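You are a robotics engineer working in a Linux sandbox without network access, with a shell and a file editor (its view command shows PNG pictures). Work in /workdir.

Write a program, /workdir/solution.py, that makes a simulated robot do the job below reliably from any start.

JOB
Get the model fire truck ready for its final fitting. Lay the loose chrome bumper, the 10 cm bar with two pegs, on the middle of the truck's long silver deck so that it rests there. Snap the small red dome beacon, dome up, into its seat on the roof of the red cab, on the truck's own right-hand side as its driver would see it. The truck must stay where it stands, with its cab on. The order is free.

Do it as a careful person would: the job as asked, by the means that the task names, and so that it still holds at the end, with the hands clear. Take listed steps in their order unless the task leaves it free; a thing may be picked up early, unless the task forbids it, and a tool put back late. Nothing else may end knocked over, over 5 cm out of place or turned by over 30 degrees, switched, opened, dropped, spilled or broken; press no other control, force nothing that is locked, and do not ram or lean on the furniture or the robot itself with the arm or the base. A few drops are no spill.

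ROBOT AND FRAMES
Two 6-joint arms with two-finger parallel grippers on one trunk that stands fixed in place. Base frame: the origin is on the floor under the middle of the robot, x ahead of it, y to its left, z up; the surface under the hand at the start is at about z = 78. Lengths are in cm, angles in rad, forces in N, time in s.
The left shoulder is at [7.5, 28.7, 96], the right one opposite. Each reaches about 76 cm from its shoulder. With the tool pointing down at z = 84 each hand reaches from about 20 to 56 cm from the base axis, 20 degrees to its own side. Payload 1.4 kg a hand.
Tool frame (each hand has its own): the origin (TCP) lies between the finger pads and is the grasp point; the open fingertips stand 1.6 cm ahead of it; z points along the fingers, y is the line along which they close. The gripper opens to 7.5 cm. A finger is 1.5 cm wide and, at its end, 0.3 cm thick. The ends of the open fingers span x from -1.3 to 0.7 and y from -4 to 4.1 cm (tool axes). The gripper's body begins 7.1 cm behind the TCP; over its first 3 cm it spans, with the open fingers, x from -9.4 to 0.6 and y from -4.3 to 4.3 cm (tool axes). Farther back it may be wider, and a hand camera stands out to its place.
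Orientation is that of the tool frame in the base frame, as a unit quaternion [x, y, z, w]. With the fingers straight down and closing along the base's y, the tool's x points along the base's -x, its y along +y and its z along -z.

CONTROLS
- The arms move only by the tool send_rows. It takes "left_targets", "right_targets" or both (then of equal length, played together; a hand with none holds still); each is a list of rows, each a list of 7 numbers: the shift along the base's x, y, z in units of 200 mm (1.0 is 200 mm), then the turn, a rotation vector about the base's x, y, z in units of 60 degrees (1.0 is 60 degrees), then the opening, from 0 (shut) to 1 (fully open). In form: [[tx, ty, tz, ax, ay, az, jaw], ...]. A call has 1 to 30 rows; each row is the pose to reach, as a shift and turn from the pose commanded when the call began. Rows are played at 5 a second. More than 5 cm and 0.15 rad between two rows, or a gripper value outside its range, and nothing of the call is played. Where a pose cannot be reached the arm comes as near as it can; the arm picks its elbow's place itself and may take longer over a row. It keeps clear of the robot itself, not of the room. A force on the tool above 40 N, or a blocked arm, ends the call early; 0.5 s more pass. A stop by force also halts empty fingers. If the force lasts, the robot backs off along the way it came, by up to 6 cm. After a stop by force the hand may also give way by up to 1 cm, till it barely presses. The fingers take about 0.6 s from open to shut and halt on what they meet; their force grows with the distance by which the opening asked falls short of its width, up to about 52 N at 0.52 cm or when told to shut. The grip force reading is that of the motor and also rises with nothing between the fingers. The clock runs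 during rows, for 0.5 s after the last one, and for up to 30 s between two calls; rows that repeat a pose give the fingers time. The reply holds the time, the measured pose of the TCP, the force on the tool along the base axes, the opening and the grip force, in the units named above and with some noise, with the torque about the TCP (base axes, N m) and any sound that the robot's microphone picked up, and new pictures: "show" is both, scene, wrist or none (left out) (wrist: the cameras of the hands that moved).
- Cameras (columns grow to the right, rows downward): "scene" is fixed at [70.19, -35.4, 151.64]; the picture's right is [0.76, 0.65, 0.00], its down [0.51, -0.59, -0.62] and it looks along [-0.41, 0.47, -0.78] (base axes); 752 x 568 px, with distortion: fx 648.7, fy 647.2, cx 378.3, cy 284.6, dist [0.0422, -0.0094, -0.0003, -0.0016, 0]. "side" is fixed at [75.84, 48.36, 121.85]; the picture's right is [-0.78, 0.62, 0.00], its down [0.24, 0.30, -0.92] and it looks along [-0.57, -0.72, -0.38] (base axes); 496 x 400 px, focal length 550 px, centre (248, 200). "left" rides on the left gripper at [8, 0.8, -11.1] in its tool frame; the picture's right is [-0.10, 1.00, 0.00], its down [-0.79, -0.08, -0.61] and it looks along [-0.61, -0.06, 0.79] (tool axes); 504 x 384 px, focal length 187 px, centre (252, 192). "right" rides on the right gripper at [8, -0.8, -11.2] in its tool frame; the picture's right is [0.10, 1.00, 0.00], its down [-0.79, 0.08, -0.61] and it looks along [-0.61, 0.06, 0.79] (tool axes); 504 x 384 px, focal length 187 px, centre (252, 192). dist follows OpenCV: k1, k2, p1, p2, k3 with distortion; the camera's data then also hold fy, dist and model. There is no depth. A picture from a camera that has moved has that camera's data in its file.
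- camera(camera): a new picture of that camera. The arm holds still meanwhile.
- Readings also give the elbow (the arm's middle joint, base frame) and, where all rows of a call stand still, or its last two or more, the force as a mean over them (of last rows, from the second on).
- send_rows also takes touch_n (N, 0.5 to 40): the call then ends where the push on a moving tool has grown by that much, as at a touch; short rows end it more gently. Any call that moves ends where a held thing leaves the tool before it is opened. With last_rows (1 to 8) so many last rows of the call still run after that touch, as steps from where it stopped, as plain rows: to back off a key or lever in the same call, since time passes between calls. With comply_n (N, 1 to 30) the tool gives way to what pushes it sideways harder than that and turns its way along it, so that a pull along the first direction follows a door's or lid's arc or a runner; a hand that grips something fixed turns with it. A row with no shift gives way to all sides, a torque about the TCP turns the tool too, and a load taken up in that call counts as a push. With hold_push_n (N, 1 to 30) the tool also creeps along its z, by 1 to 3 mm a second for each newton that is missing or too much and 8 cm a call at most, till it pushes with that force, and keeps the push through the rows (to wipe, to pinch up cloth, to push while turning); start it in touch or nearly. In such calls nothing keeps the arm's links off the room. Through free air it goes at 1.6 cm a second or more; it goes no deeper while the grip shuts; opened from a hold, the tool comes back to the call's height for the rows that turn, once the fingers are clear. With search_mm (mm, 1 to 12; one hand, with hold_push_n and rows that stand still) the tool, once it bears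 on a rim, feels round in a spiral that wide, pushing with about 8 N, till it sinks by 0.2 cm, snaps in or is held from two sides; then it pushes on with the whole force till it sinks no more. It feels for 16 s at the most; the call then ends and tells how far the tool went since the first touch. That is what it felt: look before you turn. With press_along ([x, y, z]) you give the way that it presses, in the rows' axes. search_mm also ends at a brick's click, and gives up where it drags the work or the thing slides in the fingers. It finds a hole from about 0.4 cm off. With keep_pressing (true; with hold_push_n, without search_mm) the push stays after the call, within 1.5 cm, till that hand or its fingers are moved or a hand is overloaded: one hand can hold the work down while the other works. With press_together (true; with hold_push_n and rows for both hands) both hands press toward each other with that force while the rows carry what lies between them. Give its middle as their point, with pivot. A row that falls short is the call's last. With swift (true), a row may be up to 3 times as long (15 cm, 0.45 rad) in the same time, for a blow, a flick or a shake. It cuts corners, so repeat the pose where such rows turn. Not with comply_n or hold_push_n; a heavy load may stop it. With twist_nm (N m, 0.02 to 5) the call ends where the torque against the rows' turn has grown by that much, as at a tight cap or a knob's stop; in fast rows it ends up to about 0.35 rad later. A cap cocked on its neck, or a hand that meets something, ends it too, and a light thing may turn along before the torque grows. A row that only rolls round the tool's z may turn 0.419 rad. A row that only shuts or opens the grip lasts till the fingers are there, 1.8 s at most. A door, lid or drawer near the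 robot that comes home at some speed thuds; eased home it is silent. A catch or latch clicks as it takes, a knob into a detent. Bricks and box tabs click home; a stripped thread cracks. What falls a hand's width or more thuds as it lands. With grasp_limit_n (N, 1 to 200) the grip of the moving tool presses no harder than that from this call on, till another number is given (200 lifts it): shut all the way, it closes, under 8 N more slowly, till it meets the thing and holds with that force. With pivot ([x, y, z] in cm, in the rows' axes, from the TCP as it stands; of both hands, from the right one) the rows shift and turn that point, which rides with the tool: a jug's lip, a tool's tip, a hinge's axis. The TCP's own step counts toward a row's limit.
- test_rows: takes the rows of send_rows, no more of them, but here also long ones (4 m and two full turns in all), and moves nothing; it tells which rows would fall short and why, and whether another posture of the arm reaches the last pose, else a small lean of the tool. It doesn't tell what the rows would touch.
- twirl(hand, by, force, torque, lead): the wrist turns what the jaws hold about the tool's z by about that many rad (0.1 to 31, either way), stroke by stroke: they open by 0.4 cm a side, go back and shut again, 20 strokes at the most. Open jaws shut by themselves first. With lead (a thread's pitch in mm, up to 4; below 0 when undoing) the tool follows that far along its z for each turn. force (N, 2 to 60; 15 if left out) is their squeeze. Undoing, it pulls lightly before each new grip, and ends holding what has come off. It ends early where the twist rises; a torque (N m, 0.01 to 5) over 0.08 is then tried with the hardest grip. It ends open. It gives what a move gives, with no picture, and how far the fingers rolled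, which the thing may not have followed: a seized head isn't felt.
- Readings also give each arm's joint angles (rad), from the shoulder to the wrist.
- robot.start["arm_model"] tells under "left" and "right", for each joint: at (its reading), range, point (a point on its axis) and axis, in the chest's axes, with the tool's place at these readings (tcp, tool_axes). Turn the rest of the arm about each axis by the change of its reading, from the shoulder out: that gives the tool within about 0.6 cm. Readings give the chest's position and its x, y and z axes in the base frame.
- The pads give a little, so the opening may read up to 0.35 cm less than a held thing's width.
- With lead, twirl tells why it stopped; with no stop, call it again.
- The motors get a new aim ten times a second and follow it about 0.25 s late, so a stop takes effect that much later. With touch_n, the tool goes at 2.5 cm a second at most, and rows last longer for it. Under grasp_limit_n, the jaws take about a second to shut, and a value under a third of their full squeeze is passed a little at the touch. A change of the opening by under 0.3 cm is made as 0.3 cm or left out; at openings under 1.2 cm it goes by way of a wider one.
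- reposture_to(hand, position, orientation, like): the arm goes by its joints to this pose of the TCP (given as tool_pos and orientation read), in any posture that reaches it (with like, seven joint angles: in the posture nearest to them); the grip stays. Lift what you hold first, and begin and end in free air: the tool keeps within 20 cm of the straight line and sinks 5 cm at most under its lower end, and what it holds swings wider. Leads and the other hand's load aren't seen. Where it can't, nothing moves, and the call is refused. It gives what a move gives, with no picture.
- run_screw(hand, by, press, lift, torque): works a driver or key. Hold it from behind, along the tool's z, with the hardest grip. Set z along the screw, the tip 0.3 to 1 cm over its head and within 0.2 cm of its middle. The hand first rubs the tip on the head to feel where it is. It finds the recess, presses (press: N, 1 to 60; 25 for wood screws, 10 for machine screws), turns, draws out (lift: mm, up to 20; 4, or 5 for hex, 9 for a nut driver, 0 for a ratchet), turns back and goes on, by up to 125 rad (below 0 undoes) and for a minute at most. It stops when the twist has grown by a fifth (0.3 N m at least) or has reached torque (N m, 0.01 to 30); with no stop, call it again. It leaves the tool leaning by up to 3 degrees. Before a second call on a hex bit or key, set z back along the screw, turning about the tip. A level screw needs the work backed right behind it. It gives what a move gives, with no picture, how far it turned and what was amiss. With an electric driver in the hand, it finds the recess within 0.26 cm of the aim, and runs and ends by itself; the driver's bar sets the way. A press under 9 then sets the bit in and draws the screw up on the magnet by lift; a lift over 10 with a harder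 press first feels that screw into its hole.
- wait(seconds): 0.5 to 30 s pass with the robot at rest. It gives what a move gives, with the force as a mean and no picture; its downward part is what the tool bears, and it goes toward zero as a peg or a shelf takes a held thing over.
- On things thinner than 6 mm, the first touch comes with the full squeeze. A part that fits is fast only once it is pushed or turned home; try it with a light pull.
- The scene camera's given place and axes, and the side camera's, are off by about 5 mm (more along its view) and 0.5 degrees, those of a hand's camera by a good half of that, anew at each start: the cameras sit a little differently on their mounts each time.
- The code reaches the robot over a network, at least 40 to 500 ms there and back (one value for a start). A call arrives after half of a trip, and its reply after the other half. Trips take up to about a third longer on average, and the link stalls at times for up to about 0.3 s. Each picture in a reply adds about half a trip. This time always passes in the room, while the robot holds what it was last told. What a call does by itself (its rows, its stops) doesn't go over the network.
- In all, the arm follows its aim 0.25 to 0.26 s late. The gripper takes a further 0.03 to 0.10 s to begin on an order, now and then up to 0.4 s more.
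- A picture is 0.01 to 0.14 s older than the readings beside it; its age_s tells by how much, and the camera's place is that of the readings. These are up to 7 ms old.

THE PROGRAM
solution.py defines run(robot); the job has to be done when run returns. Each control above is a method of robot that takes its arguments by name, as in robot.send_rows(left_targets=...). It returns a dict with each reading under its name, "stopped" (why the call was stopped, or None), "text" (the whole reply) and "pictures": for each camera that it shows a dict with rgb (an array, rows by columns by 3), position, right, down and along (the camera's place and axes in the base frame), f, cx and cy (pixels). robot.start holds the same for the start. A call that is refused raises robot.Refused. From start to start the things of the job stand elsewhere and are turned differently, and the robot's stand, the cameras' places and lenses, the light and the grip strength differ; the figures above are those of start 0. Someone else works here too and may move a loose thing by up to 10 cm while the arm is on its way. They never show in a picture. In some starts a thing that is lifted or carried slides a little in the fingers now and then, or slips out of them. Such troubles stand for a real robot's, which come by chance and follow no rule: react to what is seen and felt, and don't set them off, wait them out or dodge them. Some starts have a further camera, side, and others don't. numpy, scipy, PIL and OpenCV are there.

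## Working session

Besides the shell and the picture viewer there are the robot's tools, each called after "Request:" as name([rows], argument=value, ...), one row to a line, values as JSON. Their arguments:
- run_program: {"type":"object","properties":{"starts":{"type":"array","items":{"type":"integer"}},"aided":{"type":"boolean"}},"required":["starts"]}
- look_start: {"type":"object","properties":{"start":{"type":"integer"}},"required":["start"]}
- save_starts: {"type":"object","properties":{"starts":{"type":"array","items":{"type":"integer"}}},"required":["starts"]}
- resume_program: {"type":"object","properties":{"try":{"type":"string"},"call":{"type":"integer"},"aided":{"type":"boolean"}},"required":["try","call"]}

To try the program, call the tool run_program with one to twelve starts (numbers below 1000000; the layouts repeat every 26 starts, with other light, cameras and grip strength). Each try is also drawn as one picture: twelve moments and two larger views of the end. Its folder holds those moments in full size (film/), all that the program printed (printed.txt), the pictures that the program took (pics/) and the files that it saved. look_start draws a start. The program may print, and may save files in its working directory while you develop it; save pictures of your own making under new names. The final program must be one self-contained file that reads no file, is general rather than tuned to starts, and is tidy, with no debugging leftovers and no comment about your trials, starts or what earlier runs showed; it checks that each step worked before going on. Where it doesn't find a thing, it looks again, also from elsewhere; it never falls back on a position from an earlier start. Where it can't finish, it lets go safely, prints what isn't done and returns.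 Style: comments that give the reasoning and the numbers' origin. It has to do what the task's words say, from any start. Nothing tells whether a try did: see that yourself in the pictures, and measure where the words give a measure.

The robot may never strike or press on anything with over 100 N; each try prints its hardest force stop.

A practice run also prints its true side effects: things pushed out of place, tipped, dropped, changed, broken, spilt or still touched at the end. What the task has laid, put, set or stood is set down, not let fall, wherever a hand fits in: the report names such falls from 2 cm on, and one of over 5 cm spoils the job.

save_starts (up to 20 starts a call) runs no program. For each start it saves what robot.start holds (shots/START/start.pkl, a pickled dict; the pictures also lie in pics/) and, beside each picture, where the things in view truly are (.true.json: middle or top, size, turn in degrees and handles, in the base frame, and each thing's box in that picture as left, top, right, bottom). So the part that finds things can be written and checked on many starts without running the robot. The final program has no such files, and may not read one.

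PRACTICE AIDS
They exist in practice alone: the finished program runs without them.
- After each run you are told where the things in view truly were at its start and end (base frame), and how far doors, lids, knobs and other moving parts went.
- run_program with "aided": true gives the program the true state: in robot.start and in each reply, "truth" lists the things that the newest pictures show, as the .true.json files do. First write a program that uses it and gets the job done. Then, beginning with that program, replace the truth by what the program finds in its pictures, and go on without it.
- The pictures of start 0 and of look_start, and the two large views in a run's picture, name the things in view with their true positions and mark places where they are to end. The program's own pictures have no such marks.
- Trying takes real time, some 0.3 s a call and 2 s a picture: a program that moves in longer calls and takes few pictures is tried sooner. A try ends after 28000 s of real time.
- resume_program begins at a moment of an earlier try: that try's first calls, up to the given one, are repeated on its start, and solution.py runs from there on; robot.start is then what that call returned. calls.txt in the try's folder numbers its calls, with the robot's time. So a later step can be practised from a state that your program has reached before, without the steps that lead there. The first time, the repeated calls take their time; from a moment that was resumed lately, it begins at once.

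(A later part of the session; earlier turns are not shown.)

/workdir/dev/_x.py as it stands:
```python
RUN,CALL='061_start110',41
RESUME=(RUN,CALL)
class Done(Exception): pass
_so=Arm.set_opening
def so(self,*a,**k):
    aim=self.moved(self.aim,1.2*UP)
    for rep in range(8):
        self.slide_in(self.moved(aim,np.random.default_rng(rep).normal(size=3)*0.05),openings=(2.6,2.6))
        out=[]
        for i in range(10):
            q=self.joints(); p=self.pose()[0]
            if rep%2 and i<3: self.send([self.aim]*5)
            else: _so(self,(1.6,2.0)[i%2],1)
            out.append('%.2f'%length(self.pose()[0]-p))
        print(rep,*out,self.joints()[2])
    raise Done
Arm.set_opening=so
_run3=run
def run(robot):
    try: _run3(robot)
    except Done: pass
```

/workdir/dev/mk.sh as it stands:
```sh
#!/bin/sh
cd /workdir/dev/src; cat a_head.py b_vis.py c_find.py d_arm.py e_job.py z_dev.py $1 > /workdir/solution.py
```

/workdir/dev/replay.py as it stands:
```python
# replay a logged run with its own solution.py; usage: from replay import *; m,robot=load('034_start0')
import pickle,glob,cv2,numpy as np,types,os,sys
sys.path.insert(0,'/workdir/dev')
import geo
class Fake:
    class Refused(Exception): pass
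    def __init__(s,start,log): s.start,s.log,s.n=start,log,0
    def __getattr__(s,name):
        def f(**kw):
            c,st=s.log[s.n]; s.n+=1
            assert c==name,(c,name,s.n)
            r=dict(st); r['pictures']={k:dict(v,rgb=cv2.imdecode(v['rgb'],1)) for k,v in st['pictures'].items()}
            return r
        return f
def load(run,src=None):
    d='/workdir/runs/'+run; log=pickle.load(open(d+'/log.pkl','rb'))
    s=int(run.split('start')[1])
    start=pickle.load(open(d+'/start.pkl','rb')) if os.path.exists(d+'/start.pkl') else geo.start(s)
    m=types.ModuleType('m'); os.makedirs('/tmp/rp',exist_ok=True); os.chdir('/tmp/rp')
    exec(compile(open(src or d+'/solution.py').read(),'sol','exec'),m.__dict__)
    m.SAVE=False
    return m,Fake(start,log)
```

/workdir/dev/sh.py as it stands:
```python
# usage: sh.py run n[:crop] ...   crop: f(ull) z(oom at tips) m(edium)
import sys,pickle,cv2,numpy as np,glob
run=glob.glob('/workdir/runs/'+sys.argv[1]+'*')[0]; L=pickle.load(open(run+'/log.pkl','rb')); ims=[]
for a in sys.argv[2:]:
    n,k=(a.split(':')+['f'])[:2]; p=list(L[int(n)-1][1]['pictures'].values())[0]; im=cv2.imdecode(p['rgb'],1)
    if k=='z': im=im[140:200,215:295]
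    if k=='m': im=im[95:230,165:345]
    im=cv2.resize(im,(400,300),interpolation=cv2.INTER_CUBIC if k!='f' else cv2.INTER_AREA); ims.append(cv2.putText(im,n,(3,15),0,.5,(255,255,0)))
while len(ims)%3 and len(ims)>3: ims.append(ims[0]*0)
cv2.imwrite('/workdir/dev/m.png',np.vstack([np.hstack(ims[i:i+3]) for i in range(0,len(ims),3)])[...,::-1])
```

```bash
cd /workdir/dev; sed -n '1,70p' ../runs/069_start132/notes.txt | sed 's/ dR\[[^]]*\]//' | cut -c1-170 | tail -52; echo; awk -F'[# ]' '$2>=362' ../runs/069_start131/notes.txt | sed 's/ dR\[[^]]*\]//; s/ be\[[^>]*>/>/' | cut -c1-190 | head -60
```

```text
#35   home_in [ 0.1  -0.02  0.21] 
#37   home_in [-0.03 -0.02 -0.06] 
#39   home_in [-0.38  0.19 -0.31] 
#41   home_in [-0.03 -0.01 -0.19] 
#43   home_in [ 0.08 -0.02 -0.31] 
#45   home_in [-0.   -0.    0.16] 
#47   home_in [ 0.17 -0.01  0.31] 
#49   home_in [ 0.04 -0.    0.04] 
#49 before close <l dp[ 0.23  1.57 -0.21] be[12.  -2.6 78.6] t0 y-90> [0.34 0.   1.5 ] 
#51 closed <l dp[ 0.23  1.57 -0.21] be[12.1 -2.8 78.7] t16 y-97> 0.54 [ 0.13 -0.02  0.31] 
#54   home_in [-0.43 -0.24  0.01] 
#56   home_in [-0.07 -0.22 -0.21] 
#58   home_in [ 0.07 -0.09  0.05] 
#60   home_in [-0.03  0.03 -0.06] 
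#62   home_in [-0.6  -0.15  0.46] 
#64 TROUBLE seat_beacon the beacon is not where it was <l dp[ 0.23  1.57 -0.16] be[11.3 -2.9 78.4] t100 y-17> bu[ 12.1 -17.2  79.4] t3 y147 
#69 seek beacon ((0.25 [11.6 -3.1 78.8])) 
#71 lookout <r dp[0.42 1.86 0.18] be[11.3 -2.9 78.4] t100 y-17> True 
#74 touch <r dp[0.42 1.86 0.18] be[11.3 -2.9 78.4] t100 y-17> 0.90 0.30 
#76 lookout <l dp[ 0.35  1.53 -0.01] be[11.3 -2.9 78.4] t100 y-17> True 
#76 plan left (12.65 -55 15) [11.6 -3.1 78.8] 
#78 hover ((0.14 [11.2 -3.  78.8])) <l dp[ 0.35  1.53 -0.01] be[11.3 -2.9 78.4] t100 y-17> 
#78 TROUBLE seat_beacon the beacon is not where it was <l dp[ 0.35  1.53 -0.01] be[11.3 -2.9 78.4] t100 y-17> bu[ 12.1 -17.2  79.4] t3 y147 
#83 seek beacon ((0.25 [11.6 -3.1 78.8])) 
#85 lookout <r dp[ 0.38  1.7  -0.01] be[11.3 -2.9 78.4] t100 y-17> True 
#88 touch <r dp[ 0.38  1.7  -0.01] be[11.3 -2.9 78.4] t100 y-17> 0.90 0.14 
#90 lookout <l dp[0.38 1.55 0.  ] be[11.3 -2.9 78.4] t100 y-17> True 
#90 plan left (12.65 -55 15) [11.6 -3.1 78.8] 
#92 hover ((0.13 [11.3 -3.1 78.8])) <l dp[0.38 1.55 0.  ] be[11.3 -2.9 78.4] t100 y-17> 
#92 TROUBLE seat_beacon the beacon is not where it was <l dp[0.38 1.55 0.  ] be[11.3 -2.9 78.4] t100 y-17> bu[ 12.1 -17.2  79.4] t3 y147 
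#97 seek beacon ((0.25 [11.6 -3.1 78.8])) 
#99 lookout <r dp[0.41 1.8  0.16] be[11.3 -2.9 78.4] t100 y-17> True 
#102 touch <r dp[0.41 1.8  0.16] be[11.3 -2.9 78.4] t100 y-17> 0.90 0.26 
#104 lookout <l dp[0.36 1.57 0.05] be[11.3 -2.9 78.4] t100 y-17> True 
#104 plan left (12.65 -55 15) [11.6 -3.1 78.8] 
#106 hover ((0.15 [11.2 -3.1 78.8])) <l dp[0.36 1.57 0.05] be[11.3 -2.9 78.4] t100 y-17> 
#106 TROUBLE seat_beacon the beacon is not where it was <l dp[0.36 1.57 0.05] be[11.3 -2.9 78.4] t100 y-17> bu[ 12.1 -17.2  79.4] t3 y147 
#111 seek beacon ((0.25 [11.6 -3.1 78.8])) 
#113 lookout <r dp[0.41 1.73 0.02] be[11.3 -2.9 78.4] t100 y-17> True 
#116 touch <r dp[0.41 1.73 0.02] be[11.3 -2.9 78.4] t100 y-17> 0.90 0.14 
#118 lookout <l dp[0.34 1.56 0.12] be[11.3 -2.9 78.4] t100 y-17> True 
#118 plan left (12.65 -55 15) [11.6 -3.1 78.8] 
#120 hover ((0.16 [11.3 -3.1 78.8])) <l dp[0.34 1.56 0.12] be[11.3 -2.9 78.4] t100 y-17> 
#120 TROUBLE seat_beacon the beacon is not where it was <l dp[0.34 1.56 0.12] be[11.3 -2.9 78.4] t100 y-17> bu[ 12.1 -17.2  79.4] t3 y147 
#125 sight bumper 0.26 [ -3.48 -11.29  83.8 ] None bu[ 12.1 -17.2  79.4] t3 y147
#125 sight bumper 0.74 [ 13.   -17.64  78.  ] ([ 12.88 -17.69  77.99] 2.56) bu[ 12.1 -17.2  79.4] t3 y147
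#127 lookout <r dp[0.43 1.86 0.19] be[11.3 -2.9 78.4] t100 y-17> True 
#127 sight bumper 0.54 [ 12.89 -17.68  78.  ] ([ 12.84 -17.61  78.01] 2.54) bu[ 12.1 -17.2  79.4] t3 y147
#127 plan right (16.00 (-90 (-0.15 0 0) 2.80 0) 0 16 0) 
#129 sight bumper 0.77 [ 13.   -17.73  78.  ] ([ 12.89 -17.72  77.83] 2.57) bu[ 12.1 -17.2  79.4] t3 y147
#131   track bumper None bu[ 12.1 -17.2  79.4] t3 y147
#131   home_in [-0.15  0.12 -0.12] 

#364 tap 58 [ 0.21 -0.17 -0.33] -0.28 [0. 0.] <l dp[ 0.15  0.44 -0.54]> 0.61 
#366 opened <l dp[ 0.15  0.44 -0.54]> True 
#369 released <l dp[ 0.15  0.44 -0.54]> True 
#374 sight bumper 0.27 [ -3.5  -10.65  83.8 ] None bu[ 11.4 -19.1  79.2] t0 y9
#374 sight bumper 0.78 [ 10.5  -19.26  78.  ] ([ 10.52 -19.18  78.  ] 0.15) bu[ 11.4 -19.1  79.2] t0 y9
#376 lookout <r dp[-0.3   0.58  0.17]> True 
#376 sight bumper 0.29 [ 10.32 -19.21  78.  ] ([ 10.48 -19.18  77.99] 0.15) bu[ 11.4 -19.1  79.2] t0 y9
#376 plan right (32.36 (-90 (-0.15 0 0) 2.80 0) 0 -8 4) 
#378 sight bumper 0.82 [ 11.06 -19.08  78.  ] ([ 11.12 -19.29  77.84] 0.15) bu[ 11.4 -19.1  79.2] t0 y9
#380   track bumper None bu[  8.2 -15.1  79.2] t0 y0
#380   home_in [-0.1  -0.17 -0.14] 
#382   track bumper None bu[  8.2 -15.1  79.2] t0 y0
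#382   home_in [-0.13 -0.14 -0.18] 
#383 touch <r dp[-0.93  0.64  0.17]> 0.90 0.12 
#385   track bumper None bu[  8.2 -15.1  79.2] t0 y0
#385   home_in [ 0.05 -0.11 -0.  ] 
#386 closed bumper 0.0 [-0.1   0.    1.89] bu[  8.2 -15.1  79.2] t0 y0
#386 TROUBLE lay_bumper the bumper is not in the fingers <l dp[ 0.15  0.44 -0.54]> bu[  8.2 -15.1  79.2] t0 y0 
#391 sight bumper 0.27 [ -3.5  -10.65  83.8 ] None bu[  8.2 -15.1  79.2] t0 y0
#391 sight bumper 0.80 [  7.2 -15.   78. ] ([  7.33 -15.08  77.99] 0.01) bu[  8.2 -15.1  79.2] t0 y0
#393 lookout <r dp[-0.32  0.48  0.16]> True 
#393 sight bumper 0.05 [ 13.53 -21.27  78.  ] None bu[  8.2 -15.1  79.2] t0 y0
#393 plan right (46.13 (0 (2.00 0 0) 3.90 8) 0 20 0) 
#395 sight bumper 0.08 [ 15.13 -16.98  78.5 ] None bu[  8.2 -15.1  79.2] t0 y0
#397 sight bumper 0.07 [ 10.97 -17.67  78.  ] None bu[  8.2 -15.1  79.2] t0 y0
#399 sight bumper 0.06 [ 11.7  -16.91  79.  ] None bu[  8.2 -15.1  79.2] t0 y0
#399 TROUBLE lay_bumper the bumper is not where it was <l dp[ 0.15  0.44 -0.54]> bu[  8.2 -15.1  79.2] t0 y0 
#402 sight bumper 0.27 [ -3.5  -10.65  83.8 ] None bu[  8.2 -15.1  79.2] t0 y0
#402 sight bumper 0.80 [  7.2 -15.   78. ] ([  7.33 -15.08  77.99] 0.01) bu[  8.2 -15.1  79.2] t0 y0
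#404 lookout <r dp[-0.33  0.49  0.17]> True 
#404 sight bumper 0.05 [ 11.99 -14.08  78.  ] None bu[  8.2 -15.1  79.2] t0 y0
#404 plan right (66.27 (0 (2.00 0 0) 3.90 8) 0 20 0) 
#406 sight bumper 0.10 [ 16.62 -15.58  77.5 ] None bu[  8.2 -15.1  79.2] t0 y0
#408 sight bumper 0.10 [  9.12 -25.75  79.  ] None bu[  8.2 -15.1  79.2] t0 y0
#410 sight bumper 0.05 [ 11.29 -16.77  79.  ] None bu[  8.2 -15.1  79.2] t0 y0
#410 TROUBLE lay_bumper the bumper is not where it was <l dp[ 0.15  0.44 -0.54]> bu[  8.2 -15.1  79.2] t0 y0 
#413 sight bumper 0.28 [ -3.5  -10.65  83.8 ] None bu[  8.2 -15.1  79.2] t0 y0
#413 sight bumper 0.80 [  7.2 -15.   78. ] ([  7.33 -15.07  77.99] 0.01) bu[  8.2 -15.1  79.2] t0 y0
#415 lookout <r dp[-0.32  0.53  0.18]> True 
#415 sight bumper 0.06 [ 11.77 -15.05  78.  ] None bu[  8.2 -15.1  79.2] t0 y0
#415 plan right (86.10 (0 (2.00 0 0) 3.90 8) 0 20 0) 
#417 sight bumper 0.06 [ 16.18 -16.21  78.  ] None bu[  8.2 -15.1  79.2] t0 y0
#419 sight bumper 0.11 [  8.77 -27.24  79.  ] None bu[  8.2 -15.1  79.2] t0 y0
#421 sight bumper 0.09 [ 8.68 -4.95 78.5 ] None bu[  8.2 -15.1  79.2] t0 y0
#421 TROUBLE lay_bumper the bumper is not where it was <l dp[ 0.15  0.44 -0.54]> bu[  8.2 -15.1  79.2] t0 y0 
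#424 sight bumper 0.27 [ -3.5  -10.65  83.8 ] None bu[  8.2 -15.1  79.2] t0 y0
#424 sight bumper 0.80 [  7.2 -15.   78. ] ([  7.32 -15.05  78.  ] 0.00) bu[  8.2 -15.1  79.2] t0 y0
#426 lookout <r dp[-0.3   0.43  0.18]> True 
#426 sight bumper 0.05 [ 11.99 -14.34  78.  ] None bu[  8.2 -15.1  79.2] t0 y0
#426 plan right (106.62 (0 (2.00 0 0) 3.90 8) 0 20 0) 
#428 sight bumper 0.07 [ 9.57 -2.75 79.  ] None bu[  8.2 -15.1  79.2] t0 y0
#430 sight bumper 0.14 [  8.17 -16.46  79.  ] None bu[  8.2 -15.1  79.2] t0 y0
#432 sight bumper 0.07 [ 10.54 -13.7   79.  ] None bu[  8.2 -15.1  79.2] t0 y0
#432 TROUBLE lay_bumper the bumper is not where it was <l dp[ 0.15  0.44 -0.54]> bu[  8.2 -15.1  79.2] t0 y0 
#434 cpu 43.52 
```

```bash
cd /workdir/dev; python3 - <<'E'
import pickle,numpy as np
np.set_printoptions(precision=3,suppress=True,linewidth=200)
L=pickle.load(open('/workdir/runs/069_start132/log.pkl','rb'))
for i in range(12,65):
    c,s=L[i]
    t={x['name']:x for x in s.get('truth') or []}
    if c=='camera' or i>48: print(i+1,c[:3],s['time_s'],s['left_tool_pos'],s['left_joint angles'],s['left_gripper_width'],*[(t[k]['centre'],t[k]['tilt'],t[k]['yaw']) for k in ('roof beacon',) if k in t and c=='camera'])
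E
grep -E "^#(1|2|3)[0-9] " ../runs/069_start132/notes.txt | sed 's/ dR\[[^]]*\]//' | cut -c1-120; python3 sh.py 069_start132 49:z 51:z 54:z 60:z 62:z 64:z
```

```text
13 cam 29.4 [52.15, 6.8, 83.63] [0.456, 0.937, 0.0, 1.023, 0.883, 1.41, -0.515] 2.77 ([52.0, 7.0, 78.6], 0, -90.0)
14 cam 29.4 [52.15, 6.8, 83.63] [0.456, 0.937, 0.0, 1.023, 0.883, 1.41, -0.515] 2.77 ([52.0, 7.0, 78.6], 0, -90.0)
16 cam 32.3 [52.47, 6.38, 82.0] [0.459, 0.984, 0.0, 1.002, 0.862, 1.408, -0.51] 2.77 ([52.0, 7.0, 78.6], 0, -90.0)
18 cam 34.8 [52.22, 6.27, 81.58] [0.464, 0.983, 0.0, 1.021, 0.846, 1.414, -0.504] 2.77 ([52.0, 7.0, 78.6], 0, -90.0)
21 cam 40.9 [52.19, 6.3, 80.8] [0.463, 0.998, 0.0, 1.023, 0.836, 1.408, -0.508] 2.77 ([52.0, 7.0, 78.6], 0, -90.0)
23 cam 43.4 [52.01, 6.67, 80.5] [0.459, 0.986, 0.0, 1.054, 0.82, 1.414, -0.51] 2.77 ([52.0, 7.0, 78.6], 0, -90.0)
26 cam 48.7 [52.01, 6.58, 80.35] [0.461, 0.998, 0.0, 1.04, 0.829, 1.41, -0.511] 2.77 ([52.0, 7.0, 78.6], 0, -90.0)
29 cam 54.0 [51.96, 6.61, 80.87] [0.459, 0.984, 0.0, 1.047, 0.833, 1.407, -0.508] 2.77 ([52.0, 7.0, 78.6], 0, -90.0)
31 cam 56.5 [52.09, 6.71, 80.53] [0.457, 0.991, 0.0, 1.045, 0.827, 1.408, -0.515] 2.77 ([52.0, 7.0, 78.6], 0, -90.0)
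33 cam 59.5 [52.0, 6.72, 80.34] [0.459, 0.991, 0.0, 1.052, 0.82, 1.412, -0.51] 1.57 ([52.0, 7.0, 78.6], 0, -90.0)
35 cam 62.7 [51.97, 6.7, 80.37] [0.457, 0.995, 0.0, 1.045, 0.829, 1.408, -0.511] 1.57 ([52.0, 7.0, 78.6], 0, -90.0)
37 cam 65.8 [52.03, 6.63, 80.64] [0.459, 0.99, 0.0, 1.044, 0.831, 1.41, -0.511] 1.57 ([52.0, 7.0, 78.6], 0, -90.0)
39 cam 68.7 [52.39, 6.57, 80.89] [0.457, 0.993, 0.0, 1.028, 0.833, 1.412, -0.513] 1.57 ([52.0, 7.0, 78.6], 0, -90.0)
41 cam 71.7 [52.08, 6.63, 80.77] [0.459, 0.988, 0.0, 1.045, 0.827, 1.412, -0.511] 1.57 ([52.0, 7.0, 78.6], 0, -90.0)
43 cam 74.4 [51.93, 6.75, 80.89] [0.457, 0.984, 0.0, 1.042, 0.84, 1.408, -0.511] 1.57 ([52.0, 7.0, 78.6], 0, -90.0)
45 cam 77.4 [51.93, 6.67, 80.42] [0.459, 0.988, 0.0, 1.056, 0.82, 1.408, -0.511] 1.57 ([52.0, 7.0, 78.6], 0, -90.0)
47 cam 80.3 [51.82, 6.73, 80.27] [0.459, 0.991, 0.0, 1.056, 0.824, 1.41, -0.508] 1.57 ([52.0, 7.0, 78.6], 0, -90.0)
49 cam 83.1 [52.01, 6.67, 80.54] [0.457, 0.988, 0.0, 1.051, 0.824, 1.408, -0.513] 1.57 ([52.0, 7.0, 78.6], 0, -90.0)
50 sen 84.5 [52.14, 6.65, 80.85] [0.457, 0.986, 0.0, 1.044, 0.829, 1.407, -0.513] 0.54
51 cam 84.5 [52.14, 6.65, 80.85] [0.457, 0.986, 0.0, 1.044, 0.829, 1.407, -0.513] 0.54 ([52.1, 6.8, 78.7], 16, -97.0)
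52 sen 85.8 [52.12, 6.64, 80.84] [0.459, 0.986, 0.0, 1.044, 0.829, 1.41, -0.513] 1.64
53 sen 88.3 [52.05, 6.73, 80.52] [0.457, 0.991, 0.0, 1.045, 0.827, 1.41, -0.513] 1.64
54 cam 88.3 [52.05, 6.73, 80.52] [0.457, 0.991, 0.0, 1.045, 0.827, 1.41, -0.513] 1.64 ([51.9, 6.8, 78.5], 104, -22.0)
55 sen 91.3 [51.65, 6.55, 80.74] [0.464, 0.981, 0.0, 1.054, 0.834, 1.41, -0.504] 1.64
56 cam 91.3 [51.65, 6.55, 80.74] [0.464, 0.981, 0.0, 1.054, 0.834, 1.41, -0.504] 1.64 ([51.9, 6.8, 78.5], 104, -22.0)
57 sen 94.2 [51.56, 6.47, 80.48] [0.468, 0.986, 0.0, 1.056, 0.831, 1.414, -0.503] 1.64
58 cam 94.2 [51.56, 6.47, 80.48] [0.468, 0.986, 0.0, 1.056, 0.831, 1.414, -0.503] 1.64 ([51.9, 6.8, 78.4], 100, -22.0)
59 sen 97.2 [51.66, 6.37, 80.59] [0.468, 0.986, 0.0, 1.052, 0.829, 1.412, -0.504] 1.64
60 cam 97.2 [51.66, 6.37, 80.59] [0.468, 0.986, 0.0, 1.052, 0.829, 1.412, -0.504] 1.64 ([51.9, 6.8, 78.4], 100, -22.0)
61 sen 100.2 [51.62, 6.44, 80.07] [0.466, 0.993, 0.0, 1.061, 0.819, 1.412, -0.504] 1.64
62 cam 100.2 [51.62, 6.44, 80.07] [0.466, 0.993, 0.0, 1.061, 0.819, 1.412, -0.504] 1.64 ([51.3, 6.7, 78.4], 100, -17.0)
63 sen 103.1 [51.1, 6.35, 80.54] [0.473, 0.972, 0.0, 1.079, 0.826, 1.414, -0.501] 1.64
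64 cam 103.1 [51.1, 6.35, 80.54] [0.473, 0.972, 0.0, 1.079, 0.826, 1.414, -0.501] 1.64 ([51.3, 6.7, 78.4], 100, -17.0)
65 sen 105.1 [51.31, 6.22, 83.73] [0.471, 0.935, 0.0, 1.019, 0.906, 1.412, -0.49] 1.64
#11 lookout <l dp[0.23 1.57 0.14] be[12.  -2.6 78.6] t0 y-90> True 
#11 plan left (15.12 -55 18) [12.3 -2.6 78.8] 
#13 hover ((0.31 [12.1 -2.7 78.8])) <l dp[0.23 1.57 0.14] be[12.  -2.6 78.6] t0 y-90> 
#16   home_in [-0.29 -0.08 -0.43] 
#18   home_in [-0.01  0.07 -0.01] 
#19 touch <l dp[0.23 1.57 0.14] be[12.  -2.6 78.6] t0 y-90> 0.90 0.35 
#21   home_in [-0.13  0.4  -0.22] 
#23   home_in [-0.04 -0.09  0.08] 
#24 touch <l dp[ 0.23  1.57 -0.21] be[12.  -2.6 78.6] t0 y-90> 0.90 0.01 
#26   home_in [-0.03  0.04  0.24] 
#27 touch <l dp[ 0.23  1.57 -0.22] be[12.  -2.6 78.6] t0 y-90> 0.90 -0.02 
#29   home_in [ 0.09  0.04 -0.31] 
#31   home_in [-0.03  0.03  0.03] 
#33   home_in [ 0.02 -0.03  0.24] 
#35   home_in [ 0.1  -0.02  0.21] 
#37   home_in [-0.03 -0.02 -0.06] 
#39   home_in [-0.38  0.19 -0.31] 
```

View /workdir/dev/m.png

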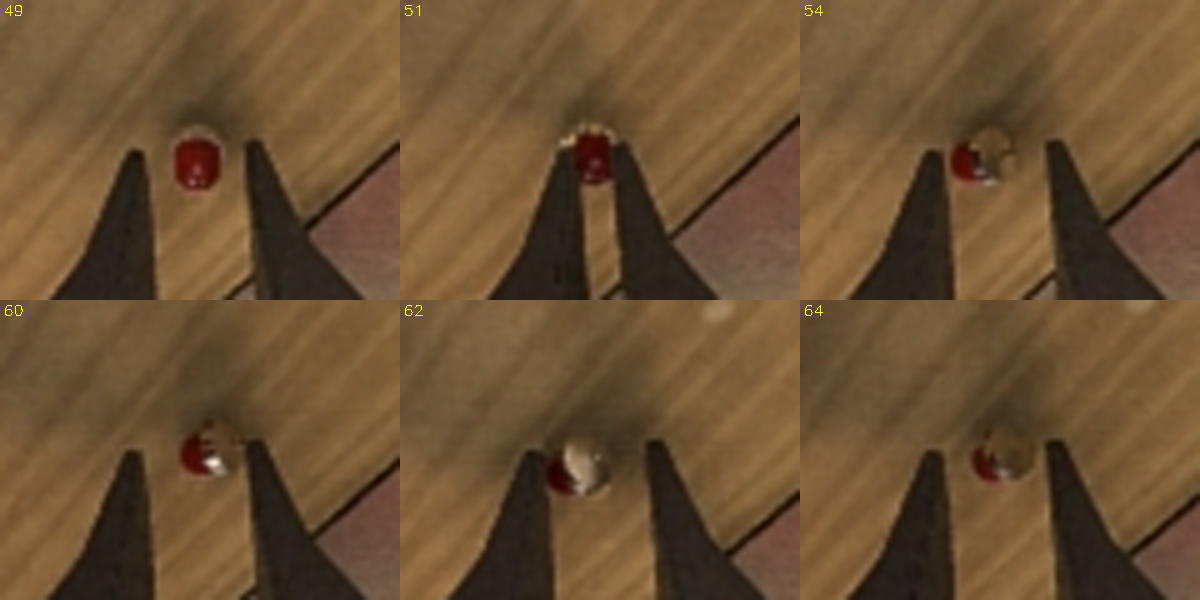

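```bash
cd /workdir/dev; ls -t *.py | head -60 | tr '\n' ' '; echo; for f in y*.py; do echo "=== $f"; head -40 $f | cut -c1-200; done 2>/dev/null | head -230
```

```text
p1.py y8.py c1.py h2.py h1.py s1.py l7.py l6.py l5.py l4.py l3.py l2.py l1.py mv.py j4.py y7.py y6.py d1.py k1.py j3.py sh2.py b11.py b10.py b9.py j2.py _x.py y5.py y4.py j1.py t8.py b8.py b7.py b6.py t11.py b5.py b4.py b3.py y3b.py y3.py y2.py y1.py b2.py b1.py r7.py r6.py r5.py r4.py k3.py x9.py x8.py x7.py x6.py x5.py k2.py x4.py x3.py x2.py t10.py x1.py f2.py 
=== y1.py
RESUME=(RUN,CALL)
class Done(Exception): pass
_send=Arm.send
def send(self,aims,openings=None,**k):
    if len(_LOG)!=CALL: return _send(self,aims,openings,**k)
    for a in aims:
        try: _send(self,[a])
        except Trouble as t: print(t); raise Done
        p,R=self.true(*self.forward(a)); p2,R2=self.pose()
        print((p+R@self.load.middle).round(2),(p2+R2@self.load.middle).round(2),self.read('wrist_force'),self.read('gripper_width'),_truth('roof beacon'))
    raise Done
Arm.send=send
_run3=run
def run(robot):
    try: _run3(robot)
    except Done: pass
=== y2.py
RESUME=(RUN,CALL)
class Done(Exception): pass
_send=Arm.send
def send(self,aims,openings=None,**k):
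    if len(_LOG)!=CALL: return _send(self,aims,openings,**k)
    q=self.aim
    for n,sh in enumerate([[0,0,.5],[0,0,1],[0,0,1.5]]+[[0,0,3],[-2,0,3],[0,0,2],[0,0,1.5]]*8):
        a=self.moved(q,np.array(sh,float))
        try: _send(self,[a]*6)
        except Trouble as t: print(n,t); raise Done
        p2,R2=self.pose(); b=_S['roof beacon']
        if n<4 or n%4==2: print(n,self.link.state['time_s'],(np.array(b['centre'])-[50,14.8,0]-p2-R2@self.load.middle).round(2),self.read('gripper_width'),self.read('grasp_force'),_truth('roof beacon'
    raise Done
Arm.send=send
_run3=run
def run(robot):
    try: _run3(robot)
    except Done: pass
=== y3.py
RESUME=(RUN,CALL)
class Done(Exception): pass
_home=home_in
def home_in(hand,aim,measure,tol,tries,openings=None):
    global DOME_GRIP_Z
    if tries!=30: return _home(hand,aim,measure,tol,tries,openings)
    fw=hand.pose()[1][:,0]*[-1,-1,0]; fw/=length(fw)
    def st():
        b=_S['roof beacon']; return 'w%.2f t%d z%.1f'%(hand.read('gripper_width'),b['tilt'],b['centre'][2])
    for z in ZS:
        aim=hand.moved(aim,(z-DOME_GRIP_Z)*UP); DOME_GRIP_Z=z; box=[]
        aim,there=_home(hand,aim,lambda:box.append(measure()) or box[-1],tol,tries,openings)
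        e=box[-1]; out=['z%.2f fw%.2f'%(z-e[2],-e@fw)]
        hand.set_opening(0,1); out.append(st()); R0=hand.reading()[1]; base=hand.aim
        for F in ([0,-10],[7,-10],[-7,-10],[0,-2]):
            g=base+hand.strain(F[0]*fw+F[1]*UP); hand.send(hand.between([hand.aim,g])+[g]*2); out.append(st()+' h%.0f'%np.degrees(length(turn_between(R0,hand.reading()[1]))))
        hand.send(hand.between([hand.aim,base])+[base]); hand.slide_in(aim); out.append(st()); hand.set_opening(2.6,3); out.append(st())
        print(' | '.join(out))
        if _S['roof beacon']['tilt']>8: break
    raise Done
_run3=run
def run(robot):
    try: _run3(robot)
    except Done: pass
=== y3b.py
ZS=[.8,.9,.75,.65]
RESUME=(RUN,CALL)
class Done(Exception): pass
_home=home_in
def home_in(hand,aim,measure,tol,tries,openings=None):
    global DOME_GRIP_Z
    if tries!=30: return _home(hand,aim,measure,tol,tries,openings)
    fw=hand.pose()[1][:,0]*[-1,-1,0]; fw/=length(fw)
    def st():
        b=_S['roof beacon']; return 'w%.2f t%d z%.1f'%(hand.read('gripper_width'),b['tilt'],b['centre'][2])
    for z in ZS:
        aim=hand.moved(aim,(z-DOME_GRIP_Z)*UP); DOME_GRIP_Z=z; box=[]
        aim,there=_home(hand,aim,lambda:box.append(measure()) or box[-1],tol,tries,openings)
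        e=box[-1]; out=['z%.2f fw%.2f'%(z-e[2],-e@fw)]
        hand.set_opening(0,1); out.append(st()); R0=hand.reading()[1]; base=hand.aim
        for F in ([0,-10],[7,-10],[-7,-10],[0,-2]):
            g=base+hand.strain(F[0]*fw+F[1]*UP); hand.send(hand.between([hand.aim,g])+[g]*2); out.append(st()+' h%.0f'%np.degrees(length(turn_between(R0,hand.reading()[1]))))
        hand.send(hand.between([hand.aim,base])+[base]); hand.slide_in(aim); out.append(st()); hand.set_opening(2.6,3); out.append(st())
        print(' | '.join(out))
        if _S['roof beacon']['tilt']>8: break
    raise Done
_run3=run
def run(robot):
    try: _run3(robot)
    except Done: pass
=== y4.py
RESUME=('061_start110',41) if 0 else None
import replay
def run(robot):
    st=pickle.load(open('/workdir/runs/061_start110/start.pkl','rb'))
    def row(j,n=1,dz=0,**k):
        t=S['time_s']; p=np.array(S['left_tool_pos'])
        r=robot.send_rows(left_targets=[[0,0,dz*(i+1)/n/20,0,0,0,j/7.5] for i in range(n)],**k); S.update(r)
        return '%.1fs w%.2f d%s'%(r['time_s']-t,r['left_gripper_width'],np.array(r['left_tool_pos'])-p)
    def wait():
        p=np.array(S['left_tool_pos']); r=robot.wait(seconds=0.5); S.update(r); return '%.1f:w%.2f d%.2f'%(r['time_s'],r['left_gripper_width'],length(np.array(r['left_tool_pos'])-p))
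    S=dict(robot.start)
    row(1.6,4,3)
    for lim in (1,2,4):
        for w in (7.5,3.0):
            row(w,grasp_limit_n=200)
            print(lim,w,row(0,grasp_limit_n=lim),S['time_s'],[wait() for _ in range(3)], row(0,grasp_limit_n=200))
    for k in range(4):
        print([row(1.6),row(1.6),row(0),row(0)])
=== y5.py
RESUME=(RUN,CALL)
class Done(Exception): pass
_so=Arm.set_opening
def so(self,*a,**k):
    aim=self.moved(self.aim,1.2*UP)
    for rep in range(8):
        self.slide_in(self.moved(aim,np.random.default_rng(rep).normal(size=3)*0.05),openings=(2.6,2.6))
        out=[]
        for i in range(10):
            q=self.joints(); p=self.pose()[0]
            if rep%2 and i<3: self.send([self.aim]*5)
            else: _so(self,(1.6,2.0)[i%2],1)
            out.append('%.2f'%length(self.pose()[0]-p))
        print(rep,*out,self.joints()[2])
    raise Done
Arm.set_opening=so
_run3=run
def run(robot):
    try: _run3(robot)
    except Done: pass
=== y6.py
class Done(Exception): pass
_hi=home_in
def home_in(hand,aim,measure,tolerance,tries,openings=None):
    if openings is None: return _hi(hand,aim,measure,tolerance,tries)
    last=0
    for dz in (0,-.1,-.2,0,.1,.2,.3,0,.1):
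        aim=hand.moved(aim,(dz-last)*UP); last=dz
        aim,ok=_hi(hand,aim,lambda:measure()+dz*UP,tolerance,tries,openings)
        p=hand.pose()[0]; z=p[2]+lowest_tip(hand.pose()[1],DOME_WIDTH)-TABLE; t0=_truth('roof beacon')
        hand.set_opening(0,1,grasp_limit_n=3); w=hand.read('gripper_width'); f=hand.read('grasp_force'); hand.look(); t1=_truth('roof beacon'); d=hand.pose()[0]-p
        if dz==.1 and last==.1 and _S.get('k',0)==1:
            hand.set_opening(0,1,grasp_limit_n=200); hand.look()
            note('EXP full',z,w,hand.read('gripper_width'),d,hand.pose()[0]-p,t0,t1,_truth('roof beacon')); break
        if dz==.1: _S['k']=1
        hand.set_opening(1.6,1); hand.look()
        note('EXP',z,w,f,d,t0,t1,_truth('roof beacon'))
    raise Done
_run3=run
def run(robot):
    try: _run3(robot)
    except Done: pass
Job.hold_truck=lambda *a:None
=== y7.py
class Done(Exception): pass
_hi=home_in
def home_in(hand,aim,measure,tolerance,tries,openings=None):
    if openings is None: return _hi(hand,aim,measure,tolerance,tries)
    aim=hand.moved(aim,1.3*UP); rng=np.random.default_rng(0); L=hand.link
    def est():
        L.call('wait',seconds=0.5); q=hand.joints(); J=hand.forward(q,True)[2]
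        tau=J[:3].T@hand.read('wrist_force')/100+J[3:].T@hand.read('moment')/20
        return q-tau/STIFFNESS,hand.pose()[0]
    Z=[0]*6; o=1.6/7.5
    modes={'plain':lambda:L.call('send_rows',left_targets=[Z+[0]]),
     'same':lambda:L.call('send_rows',left_targets=[Z+[o]]),
     'tiny':lambda:L.call('send_rows',left_targets=[[0,0,1e-4,0,0,0,0]]),
     'second':lambda:L.call('send_rows',left_targets=[Z+[o],Z+[0]]),
     'touch':lambda:L.call('send_rows',left_targets=[Z+[0]],touch_n=40),
     'comply':lambda:L.call('send_rows',left_targets=[Z+[0]],comply_n=30),
     'swift':lambda:L.call('send_rows',left_targets=[Z+[0]],swift=True),
     'twist':lambda:L.call('send_rows',left_targets=[Z+[0]],twist_nm=5)}
    res={k:[] for k in modes}
    for rep in range(8):
        for k,f in modes.items():
            hand.slide_in(hand.moved(aim,rng.normal(size=3)*0.05),openings=(2.6,1.6))
            a,p=est(); f(); b,p2=est()
            res[k].append('%d/%.2f'%((b-a)[2]*1e3,(p2-p)[2]))
    for k in modes: note('EXP',k,*res[k])
    raise Done
_run3=run
def run(robot):
    try: _run3(robot)
    except Done: pass
Job.hold_truck=lambda *a:None
SAVE=False
=== y8.py
class Done(Exception): pass
_hi=home_in
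def home_in(hand,aim,measure,tolerance,tries,openings=None):
    if openings is None: return _hi(hand,aim,measure,tolerance,tries)
    last=0; R=hand.pose()[1]; f=-R[:,0]*[1,1,0]; f/=length(f)
    for dz in DZ:
        aim=hand.moved(aim,(dz-last)*UP); last=dz; E=[]
        def ms(): E.append(measure()+dz*UP); return E[-1]
        aim,ok=_hi(hand,aim,ms,tolerance,tries,openings)
        p=hand.pose()[0]; t0=_truth('roof beacon')
        if ' t0 ' not in t0: break
        hand.set_opening(0,1); w=hand.read('gripper_width'); hand.look(); t1=_truth('roof beacon'); d=hand.pose()[0]-p
        hand.link.call('wait',seconds=3); hand.look(); w2=hand.read('gripper_width'); t2=_truth('roof beacon'); p=hand.pose()[0]
        hand.set_opening(1.6,1); hand.look(); d2=hand.pose()[0]-p
        note('EXP z',dz-E[-1][2],'f',-E[-1]@f,'jump',d@f,d[2],'w',w,w2,t1[-8:],t2[-8:],'open',length(d2),_truth('roof beacon'))
        if ' t0 ' not in _truth('roof beacon'): break
        hand.slide_in(hand.moved(aim,0.5*UP),openings=(2.6,2.6))
    raise Done
DZ=(.1,.15,.05,.2,0,.1,.25,-.05,.15,.05,.3,-.1)
_run3=run
def run(robot):
    try: _run3(robot)
    except Done: pass
Job.hold_truck=lambda *a:None
Job.persist=lambda self,step,n: step()
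```

```bash
cd /workdir/dev; cat c1.py; python3 c1.py 060 061 064 067 069 | cut -c1-200; cat rs.sh
```

```text
import glob,re,sys,numpy as np,pickle
np.set_printoptions(precision=2,suppress=True,linewidth=200)
A=lambda s:np.array(s.split(),float)
for run in sys.argv[1:]:
  for d in sorted(glob.glob('/workdir/runs/%s_*'%run)):
    T=open(d+'/notes.txt').read()
    m=re.search(r'#(\d+) +home_in \[([^]]*)\] *\n#\d+ before close.*> \[([^]]*)\] *\n#\d+ closed <.*\] t(\d+).*> (\S+) \[([^]]*)\]',T)
    if not m: continue
    yaw,pitch=map(float,re.findall(r'plan left \(\S+ (\S+) (\S+)\)',T[:m.start()])[-1]); f=np.array([np.cos(np.radians(yaw)),np.sin(np.radians(yaw)),0]); s=np.array([-f[1],f[0],0])
    e,j=-A(m[2]),A(m[6]); l=re.search(r'lifted <.*\] t(\d+).*> (\S+) \[([^]]*)\]',T)
    sh=(A(l[3])-A(m[3])) if l else np.zeros(3)
    print(d.split('/')[-1].replace('start',''),'p%2d'%pitch,'off f%+.2f s%+.2f z%+.2f'%(e@f,e@s,e[2]),'| jump f%+.2f s%+.2f z%+.2f'%(j@f,j@s,j[2]),'| t%2s w%s'%(m[4],m[5]),'| shift x%+.2f y%+.2f'%tuple(sh[:2]))
060_12 p27 off f-0.08 s-0.01 z+0.01 | jump f-0.01 s-0.02 z+0.03 | t 0 w0.6 | shift x+0.06 y-0.04
060_17 p33 off f-0.00 s+0.03 z+0.06 | jump f-0.02 s+0.03 z+0.00 | t 1 w0.58 | shift x-0.03 y+0.01
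060_3 p18 off f+0.00 s-0.03 z+0.05 | jump f+0.00 s+0.00 z-0.01 | t 2 w0.59 | shift x+0.03 y+0.02
060_7 p24 off f+0.08 s-0.03 z+0.06 | jump f+0.05 s-0.00 z+0.04 | t 1 w0.6 | shift x+0.02 y-0.01
061_104 p21 off f+0.07 s+0.02 z+0.06 | jump f-0.01 s+0.02 z+0.00 | t 3 w0.59 | shift x-0.04 y+0.02
061_105 p27 off f-0.02 s+0.03 z+0.03 | jump f+0.22 s+0.08 z+0.34 | t10 w0.59 | shift x+0.11 y+0.01
061_106 p15 off f+0.00 s+0.00 z+0.06 | jump f+0.07 s+0.06 z-0.24 | t13 w0.76 | shift x-0.21 y-0.03
061_108 p27 off f-0.13 s-0.01 z-0.01 | jump f+0.14 s+0.21 z+0.30 | t 2 w0.6 | shift x+0.29 y+0.09
061_109 p12 off f-0.02 s-0.01 z-0.05 | jump f+0.02 s-0.01 z+0.02 | t 3 w0.61 | shift x+0.04 y-0.01
061_110 p27 off f+0.01 s-0.04 z-0.00 | jump f+0.01 s+0.04 z+0.04 | t11 w0.63 | shift x-0.22 y+0.02
061_112 p24 off f+0.07 s-0.03 z-0.07 | jump f+0.02 s-0.02 z+0.01 | t 7 w0.65 | shift x+0.03 y+0.02
061_113 p 9 off f+0.06 s-0.02 z+0.04 | jump f+0.06 s+0.08 z+0.05 | t 2 w0.62 | shift x-0.04 y+0.00
061_114 p30 off f-0.02 s-0.01 z-0.07 | jump f+0.07 s+0.11 z+0.17 | t 3 w0.59 | shift x+0.18 y-0.03
061_115 p 9 off f+0.12 s+0.04 z+0.06 | jump f-0.10 s-0.07 z+0.07 | t 0 w0.6 | shift x+0.08 y-0.04
064_106 p15 off f-0.10 s+0.01 z+0.06 | jump f+0.01 s+0.01 z+0.00 | t 0 w0.59 | shift x+0.04 y+0.03
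064_108 p27 off f+0.01 s-0.02 z+0.02 | jump f-0.00 s+0.01 z+0.01 | t 2 w0.6 | shift x+0.00 y-0.01
064_110 p27 off f+0.02 s+0.02 z-0.02 | jump f+0.09 s+0.05 z+0.17 | t20 w0.58 | shift x-0.10 y+0.00
064_114 p30 off f-0.03 s-0.03 z-0.03 | jump f-0.01 s+0.03 z-0.01 | t 1 w0.59 | shift x+0.09 y-0.03
064_116 p30 off f-0.01 s-0.02 z-0.05 | jump f-0.01 s+0.03 z+0.00 | t 2 w0.6 | shift x+0.01 y+0.01
064_117 p18 off f+0.03 s-0.02 z-0.06 | jump f-0.01 s+0.01 z+0.00 | t 5 w0.6 | shift x+0.07 y-0.01
064_118 p27 off f-0.04 s-0.00 z-0.04 | jump f+0.01 s-0.01 z+0.00 | t 2 w0.6 | shift x-0.02 y-0.01
064_119 p27 off f-0.05 s-0.04 z+0.02 | jump f-0.00 s+0.01 z+0.00 | t 2 w0.62 | shift x+0.04 y-0.03
064_120 p30 off f+0.08 s+0.01 z+0.01 | jump f-0.10 s-0.02 z-0.02 | t 0 w0.53 | shift x+0.00 y+0.00
064_121 p33 off f-0.06 s-0.02 z-0.02 | jump f-0.01 s-0.00 z+0.01 | t10 w0.62 | shift x-0.12 y-0.05
067_122 p18 off f+0.14 s-0.01 z-0.02 | jump f-0.07 s-0.05 z+0.01 | t 4 w0.61 | shift x+0.01 y-0.05
067_123 p24 off f+0.07 s+0.01 z+0.02 | jump f+0.05 s+0.03 z+0.06 | t 8 w0.61 | shift x+0.04 y-0.01
067_124 p24 off f+0.08 s-0.03 z-0.01 | jump f+0.03 s+0.04 z+0.13 | t 1 w0.6 | shift x+0.02 y+0.01
067_125 p21 off f+0.05 s-0.01 z-0.02 | jump f+0.15 s+0.09 z+0.29 | t 1 w0.61 | shift x+0.15 y-0.01
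067_126 p30 off f+0.06 s+0.00 z+0.06 | jump f-0.01 s+0.02 z+0.00 | t 2 w0.59 | shift x+0.03 y-0.01
067_127 p24 off f-0.01 s+0.03 z-0.04 | jump f-0.01 s+0.02 z+0.01 | t 1 w0.62 | shift x+0.10 y+0.03
067_128 p12 off f+0.01 s+0.01 z-0.00 | jump f-0.02 s+0.01 z+0.00 | t 2 w0.61 | shift x+0.05 y-0.01
067_129 p21 off f-0.01 s-0.00 z+0.02 | jump f+0.01 s+0.01 z+0.01 | t 0 w0.59 | shift x+0.11 y-0.07
069_130 p21 off f-0.07 s+0.01 z+0.05 | jump f+0.03 s-0.05 z+0.02 | t 0 w0.61 | shift x+0.09 y+0.01
069_131 p27 off f-0.08 s-0.01 z+0.05 | jump f-0.05 s+0.05 z-0.01 | t 1 w0.61 | shift x+0.09 y-0.03
069_132 p18 off f-0.02 s-0.03 z-0.04 | jump f+0.09 s+0.10 z+0.31 | t16 w0.54 | shift x+0.00 y+0.00
069_133 p15 off f+0.08 s+0.03 z-0.00 | jump f-0.01 s+0.02 z-0.01 | t 5 w0.59 | shift x-0.02 y-0.02
069_134 p24 off f+0.05 s+0.03 z-0.01 | jump f-0.01 s+0.01 z+0.00 | t 2 w0.62 | shift x+0.04 y+0.02
069_135 p12 off f-0.01 s-0.02 z-0.05 | jump f-0.02 s+0.03 z+0.05 | t 0 w0.61 | shift x-0.02 y-0.06
069_136 p24 off f-0.03 s+0.01 z-0.02 | jump f-0.00 s+0.03 z+0.02 | t 0 w0.61 | shift x+0.01 y-0.04
069_137 p24 off f-0.08 s-0.01 z+0.00 | jump f+0.00 s+0.00 z+0.02 | t 1 w0.58 | shift x+0.08 y-0.04
#!/bin/sh
# rs.sh extra.py RUN CALL
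cd /workdir/dev; (echo "RUN,CALL='$2',$3"; cat $1) > /workdir/dev/_x.py; ./mk.sh ../_x.py
```

```bash
cd /workdir/runs; cat 063_start110/printed.txt | head -12; grep EXP 066_start110/notes.txt; cat 062_start110/printed.txt | head; cd ../dev; cat k1.py | head -30; cat j3.py | head -30
```

```text
0 0.03 0.02 0.02 0.02 0.02 0.02 0.02 0.02 0.02 0.01 0.997
1 0.03 0.01 0.01 0.10 0.18 0.11 0.12 0.02 0.23 0.10 0.997
2 0.05 0.02 0.03 0.02 0.06 0.05 0.03 0.02 0.02 0.02 0.991
3 0.05 0.01 0.00 0.01 0.00 0.00 0.01 0.00 0.00 0.00 0.99
4 0.01 0.01 0.01 0.00 0.00 0.05 0.03 0.02 0.03 0.03 1.007
5 0.03 0.01 0.00 0.01 0.04 0.02 0.01 0.01 0.01 0.00 0.988
6 0.06 0.02 0.01 0.02 0.23 0.04 0.10 0.01 0.01 0.00 1.002
7 0.01 0.00 0.00 0.01 0.01 0.00 0.01 0.02 0.02 0.02 1.0
#280 EXP plain 10/0.02 -1/0.01 0/0.00 -4/0.00 -16/0.16 -53/0.26 39/-0.17 -7/-0.01 
#280 EXP same 2/0.00 0/0.01 -2/0.00 0/0.00 -1/0.01 2/0.01 0/0.00 6/0.00 
#280 EXP tiny -28/0.28 33/-0.08 17/0.01 -24/0.31 17/0.00 7/0.00 -29/0.01 -1/0.00 
#280 EXP second 20/-0.03 -6/-0.01 28/0.02 5/0.00 19/-0.30 -3/0.04 2/-0.01 -5/0.00 
#280 EXP touch -9/-0.30 41/-0.29 14/0.01 -17/-0.02 13/0.01 17/-0.38 38/-0.08 12/0.01 
#280 EXP comply -7/-0.01 -13/-0.01 -26/-0.03 7/-0.13 23/0.02 7/-0.17 11/-0.05 -37/0.25 
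#280 EXP swift 10/0.00 -27/-0.05 11/0.02 0/-0.39 11/0.00 6/-0.04 -7/0.04 -3/0.00 
#280 EXP twist -11/0.50 -3/0.00 -4/0.00 14/0.01 18/0.02 17/-0.12 -16/-0.02 1/0.00 
1 7.5 5.6s w0.00 d[0.19 0.04 0.55] 86.8 ['88.0:w0.00 d0.01', '89.3:w0.00 d0.01', '90.6:w0.00 d0.01'] 0.9s w0.00 d[0. 0. 0.]
1 3.0 2.5s w0.00 d[-0.05  0.01 -0.06] 95.4 ['96.7:w0.00 d0.01', '98.0:w0.00 d0.00', '99.2:w0.00 d0.00'] 1.0s w0.00 d[0. 0. 0.]
2 7.5 5.6s w0.00 d[0.03 0.04 0.03] 107.5 ['108.8:w0.00 d0.00', '110.1:w0.00 d0.01', '111.5:w0.00 d0.01'] 0.9s w0.00 d[0. 0. 0.]
2 3.0 2.6s w0.00 d[-0.01  0.   -0.01] 116.1 ['117.3:w0.00 d0.01', '118.6:w0.00 d0.00', '119.9:w0.00 d0.01'] 0.9s w0.00 d[0. 0. 0.]
4 7.5 5.5s w0.00 d[ 0.05  0.01 -0.01] 128.1 ['129.4:w0.00 d0.01', '130.7:w0.00 d0.00', '131.9:w0.00 d0.00'] 1.0s w0.00 d[0. 0. 0.]
4 3.0 2.6s w0.00 d[-0.02 -0.02  0.  ] 136.6 ['137.8:w0.00 d0.00', '139.1:w0.00 d0.00', '140.4:w0.00 d0.01'] 0.9s w0.00 d[0. 0. 0.]
['1.2s w1.60 d[0.01 0.01 0.01]', '0.9s w1.60 d[0. 0. 0.]', '1.2s w0.00 d[0.   0.01 0.  ]', '1.0s w0.00 d[0. 0. 0.]']
['1.1s w1.60 d[0. 0. 0.]', '1.0s w1.60 d[0. 0. 0.]', '1.4s w0.00 d[-0.01  0.    0.  ]', '1.0s w0.00 d[0.   0.   0.01]']
['1.1s w1.60 d[0. 0. 0.]', '1.1s w1.60 d[0.   0.01 0.  ]', '1.1s w0.00 d[0. 0. 0.]', '0.9s w0.00 d[0. 0. 0.]']
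['1.2s w1.60 d[0. 0. 0.]', '1.0s w1.60 d[0. 0. 0.]', '1.2s w0.00 d[0.   0.   0.01]', '1.0s w0.00 d[0. 0. 0.]']
from replay import *
import time
m,robot=load('064_start110','/workdir/solution.py')
h=m.Hand(m.Link(robot),'left'); print(h.low,h.high)
rng=np.random.default_rng(0); P=[]
while len(P)<1500:
    q=rng.uniform(h.low+0.07,h.high-0.07); q[0]=rng.uniform(-.5,.9)
    p,R=h.forward(q)
    if 79<p[2]<100 and p[0]>30 and R[2,2]<-0.65 and q[2]<1.8 and abs(q[4]-np.pi/2)<0.7: P.append((p,R,q))
for mg in (0,0.06):
    t=time.time(); r=[h.inverse(p,R,mg) for p,R,q in P]
    print(mg,sum(x is None for x in r),sum(x is not None and np.abs(x-q).max()>0.02 for x,(p,R,q) in zip(r,P)),time.time()-t)
    print([q.round(2).tolist() for x,(p,R,q) in zip(r,P) if x is None][:4])
import pickle,sys,numpy as np
for a in sys.argv[1:]:
    r,n,side=a.split(':'); L=pickle.load(open('/workdir/runs/'+r.replace('_','_start')+'/log.pkl','rb'))
    for i in (int(n)-1,int(n)):
        s=L[i-1][1]; print(a,i,s['time_s'],s[side+'_tool_pos'],s[side+'_wrist_force'],s[side+'_joint angles'])
    print(s['text'][:300].split('\n')[0:2])
```

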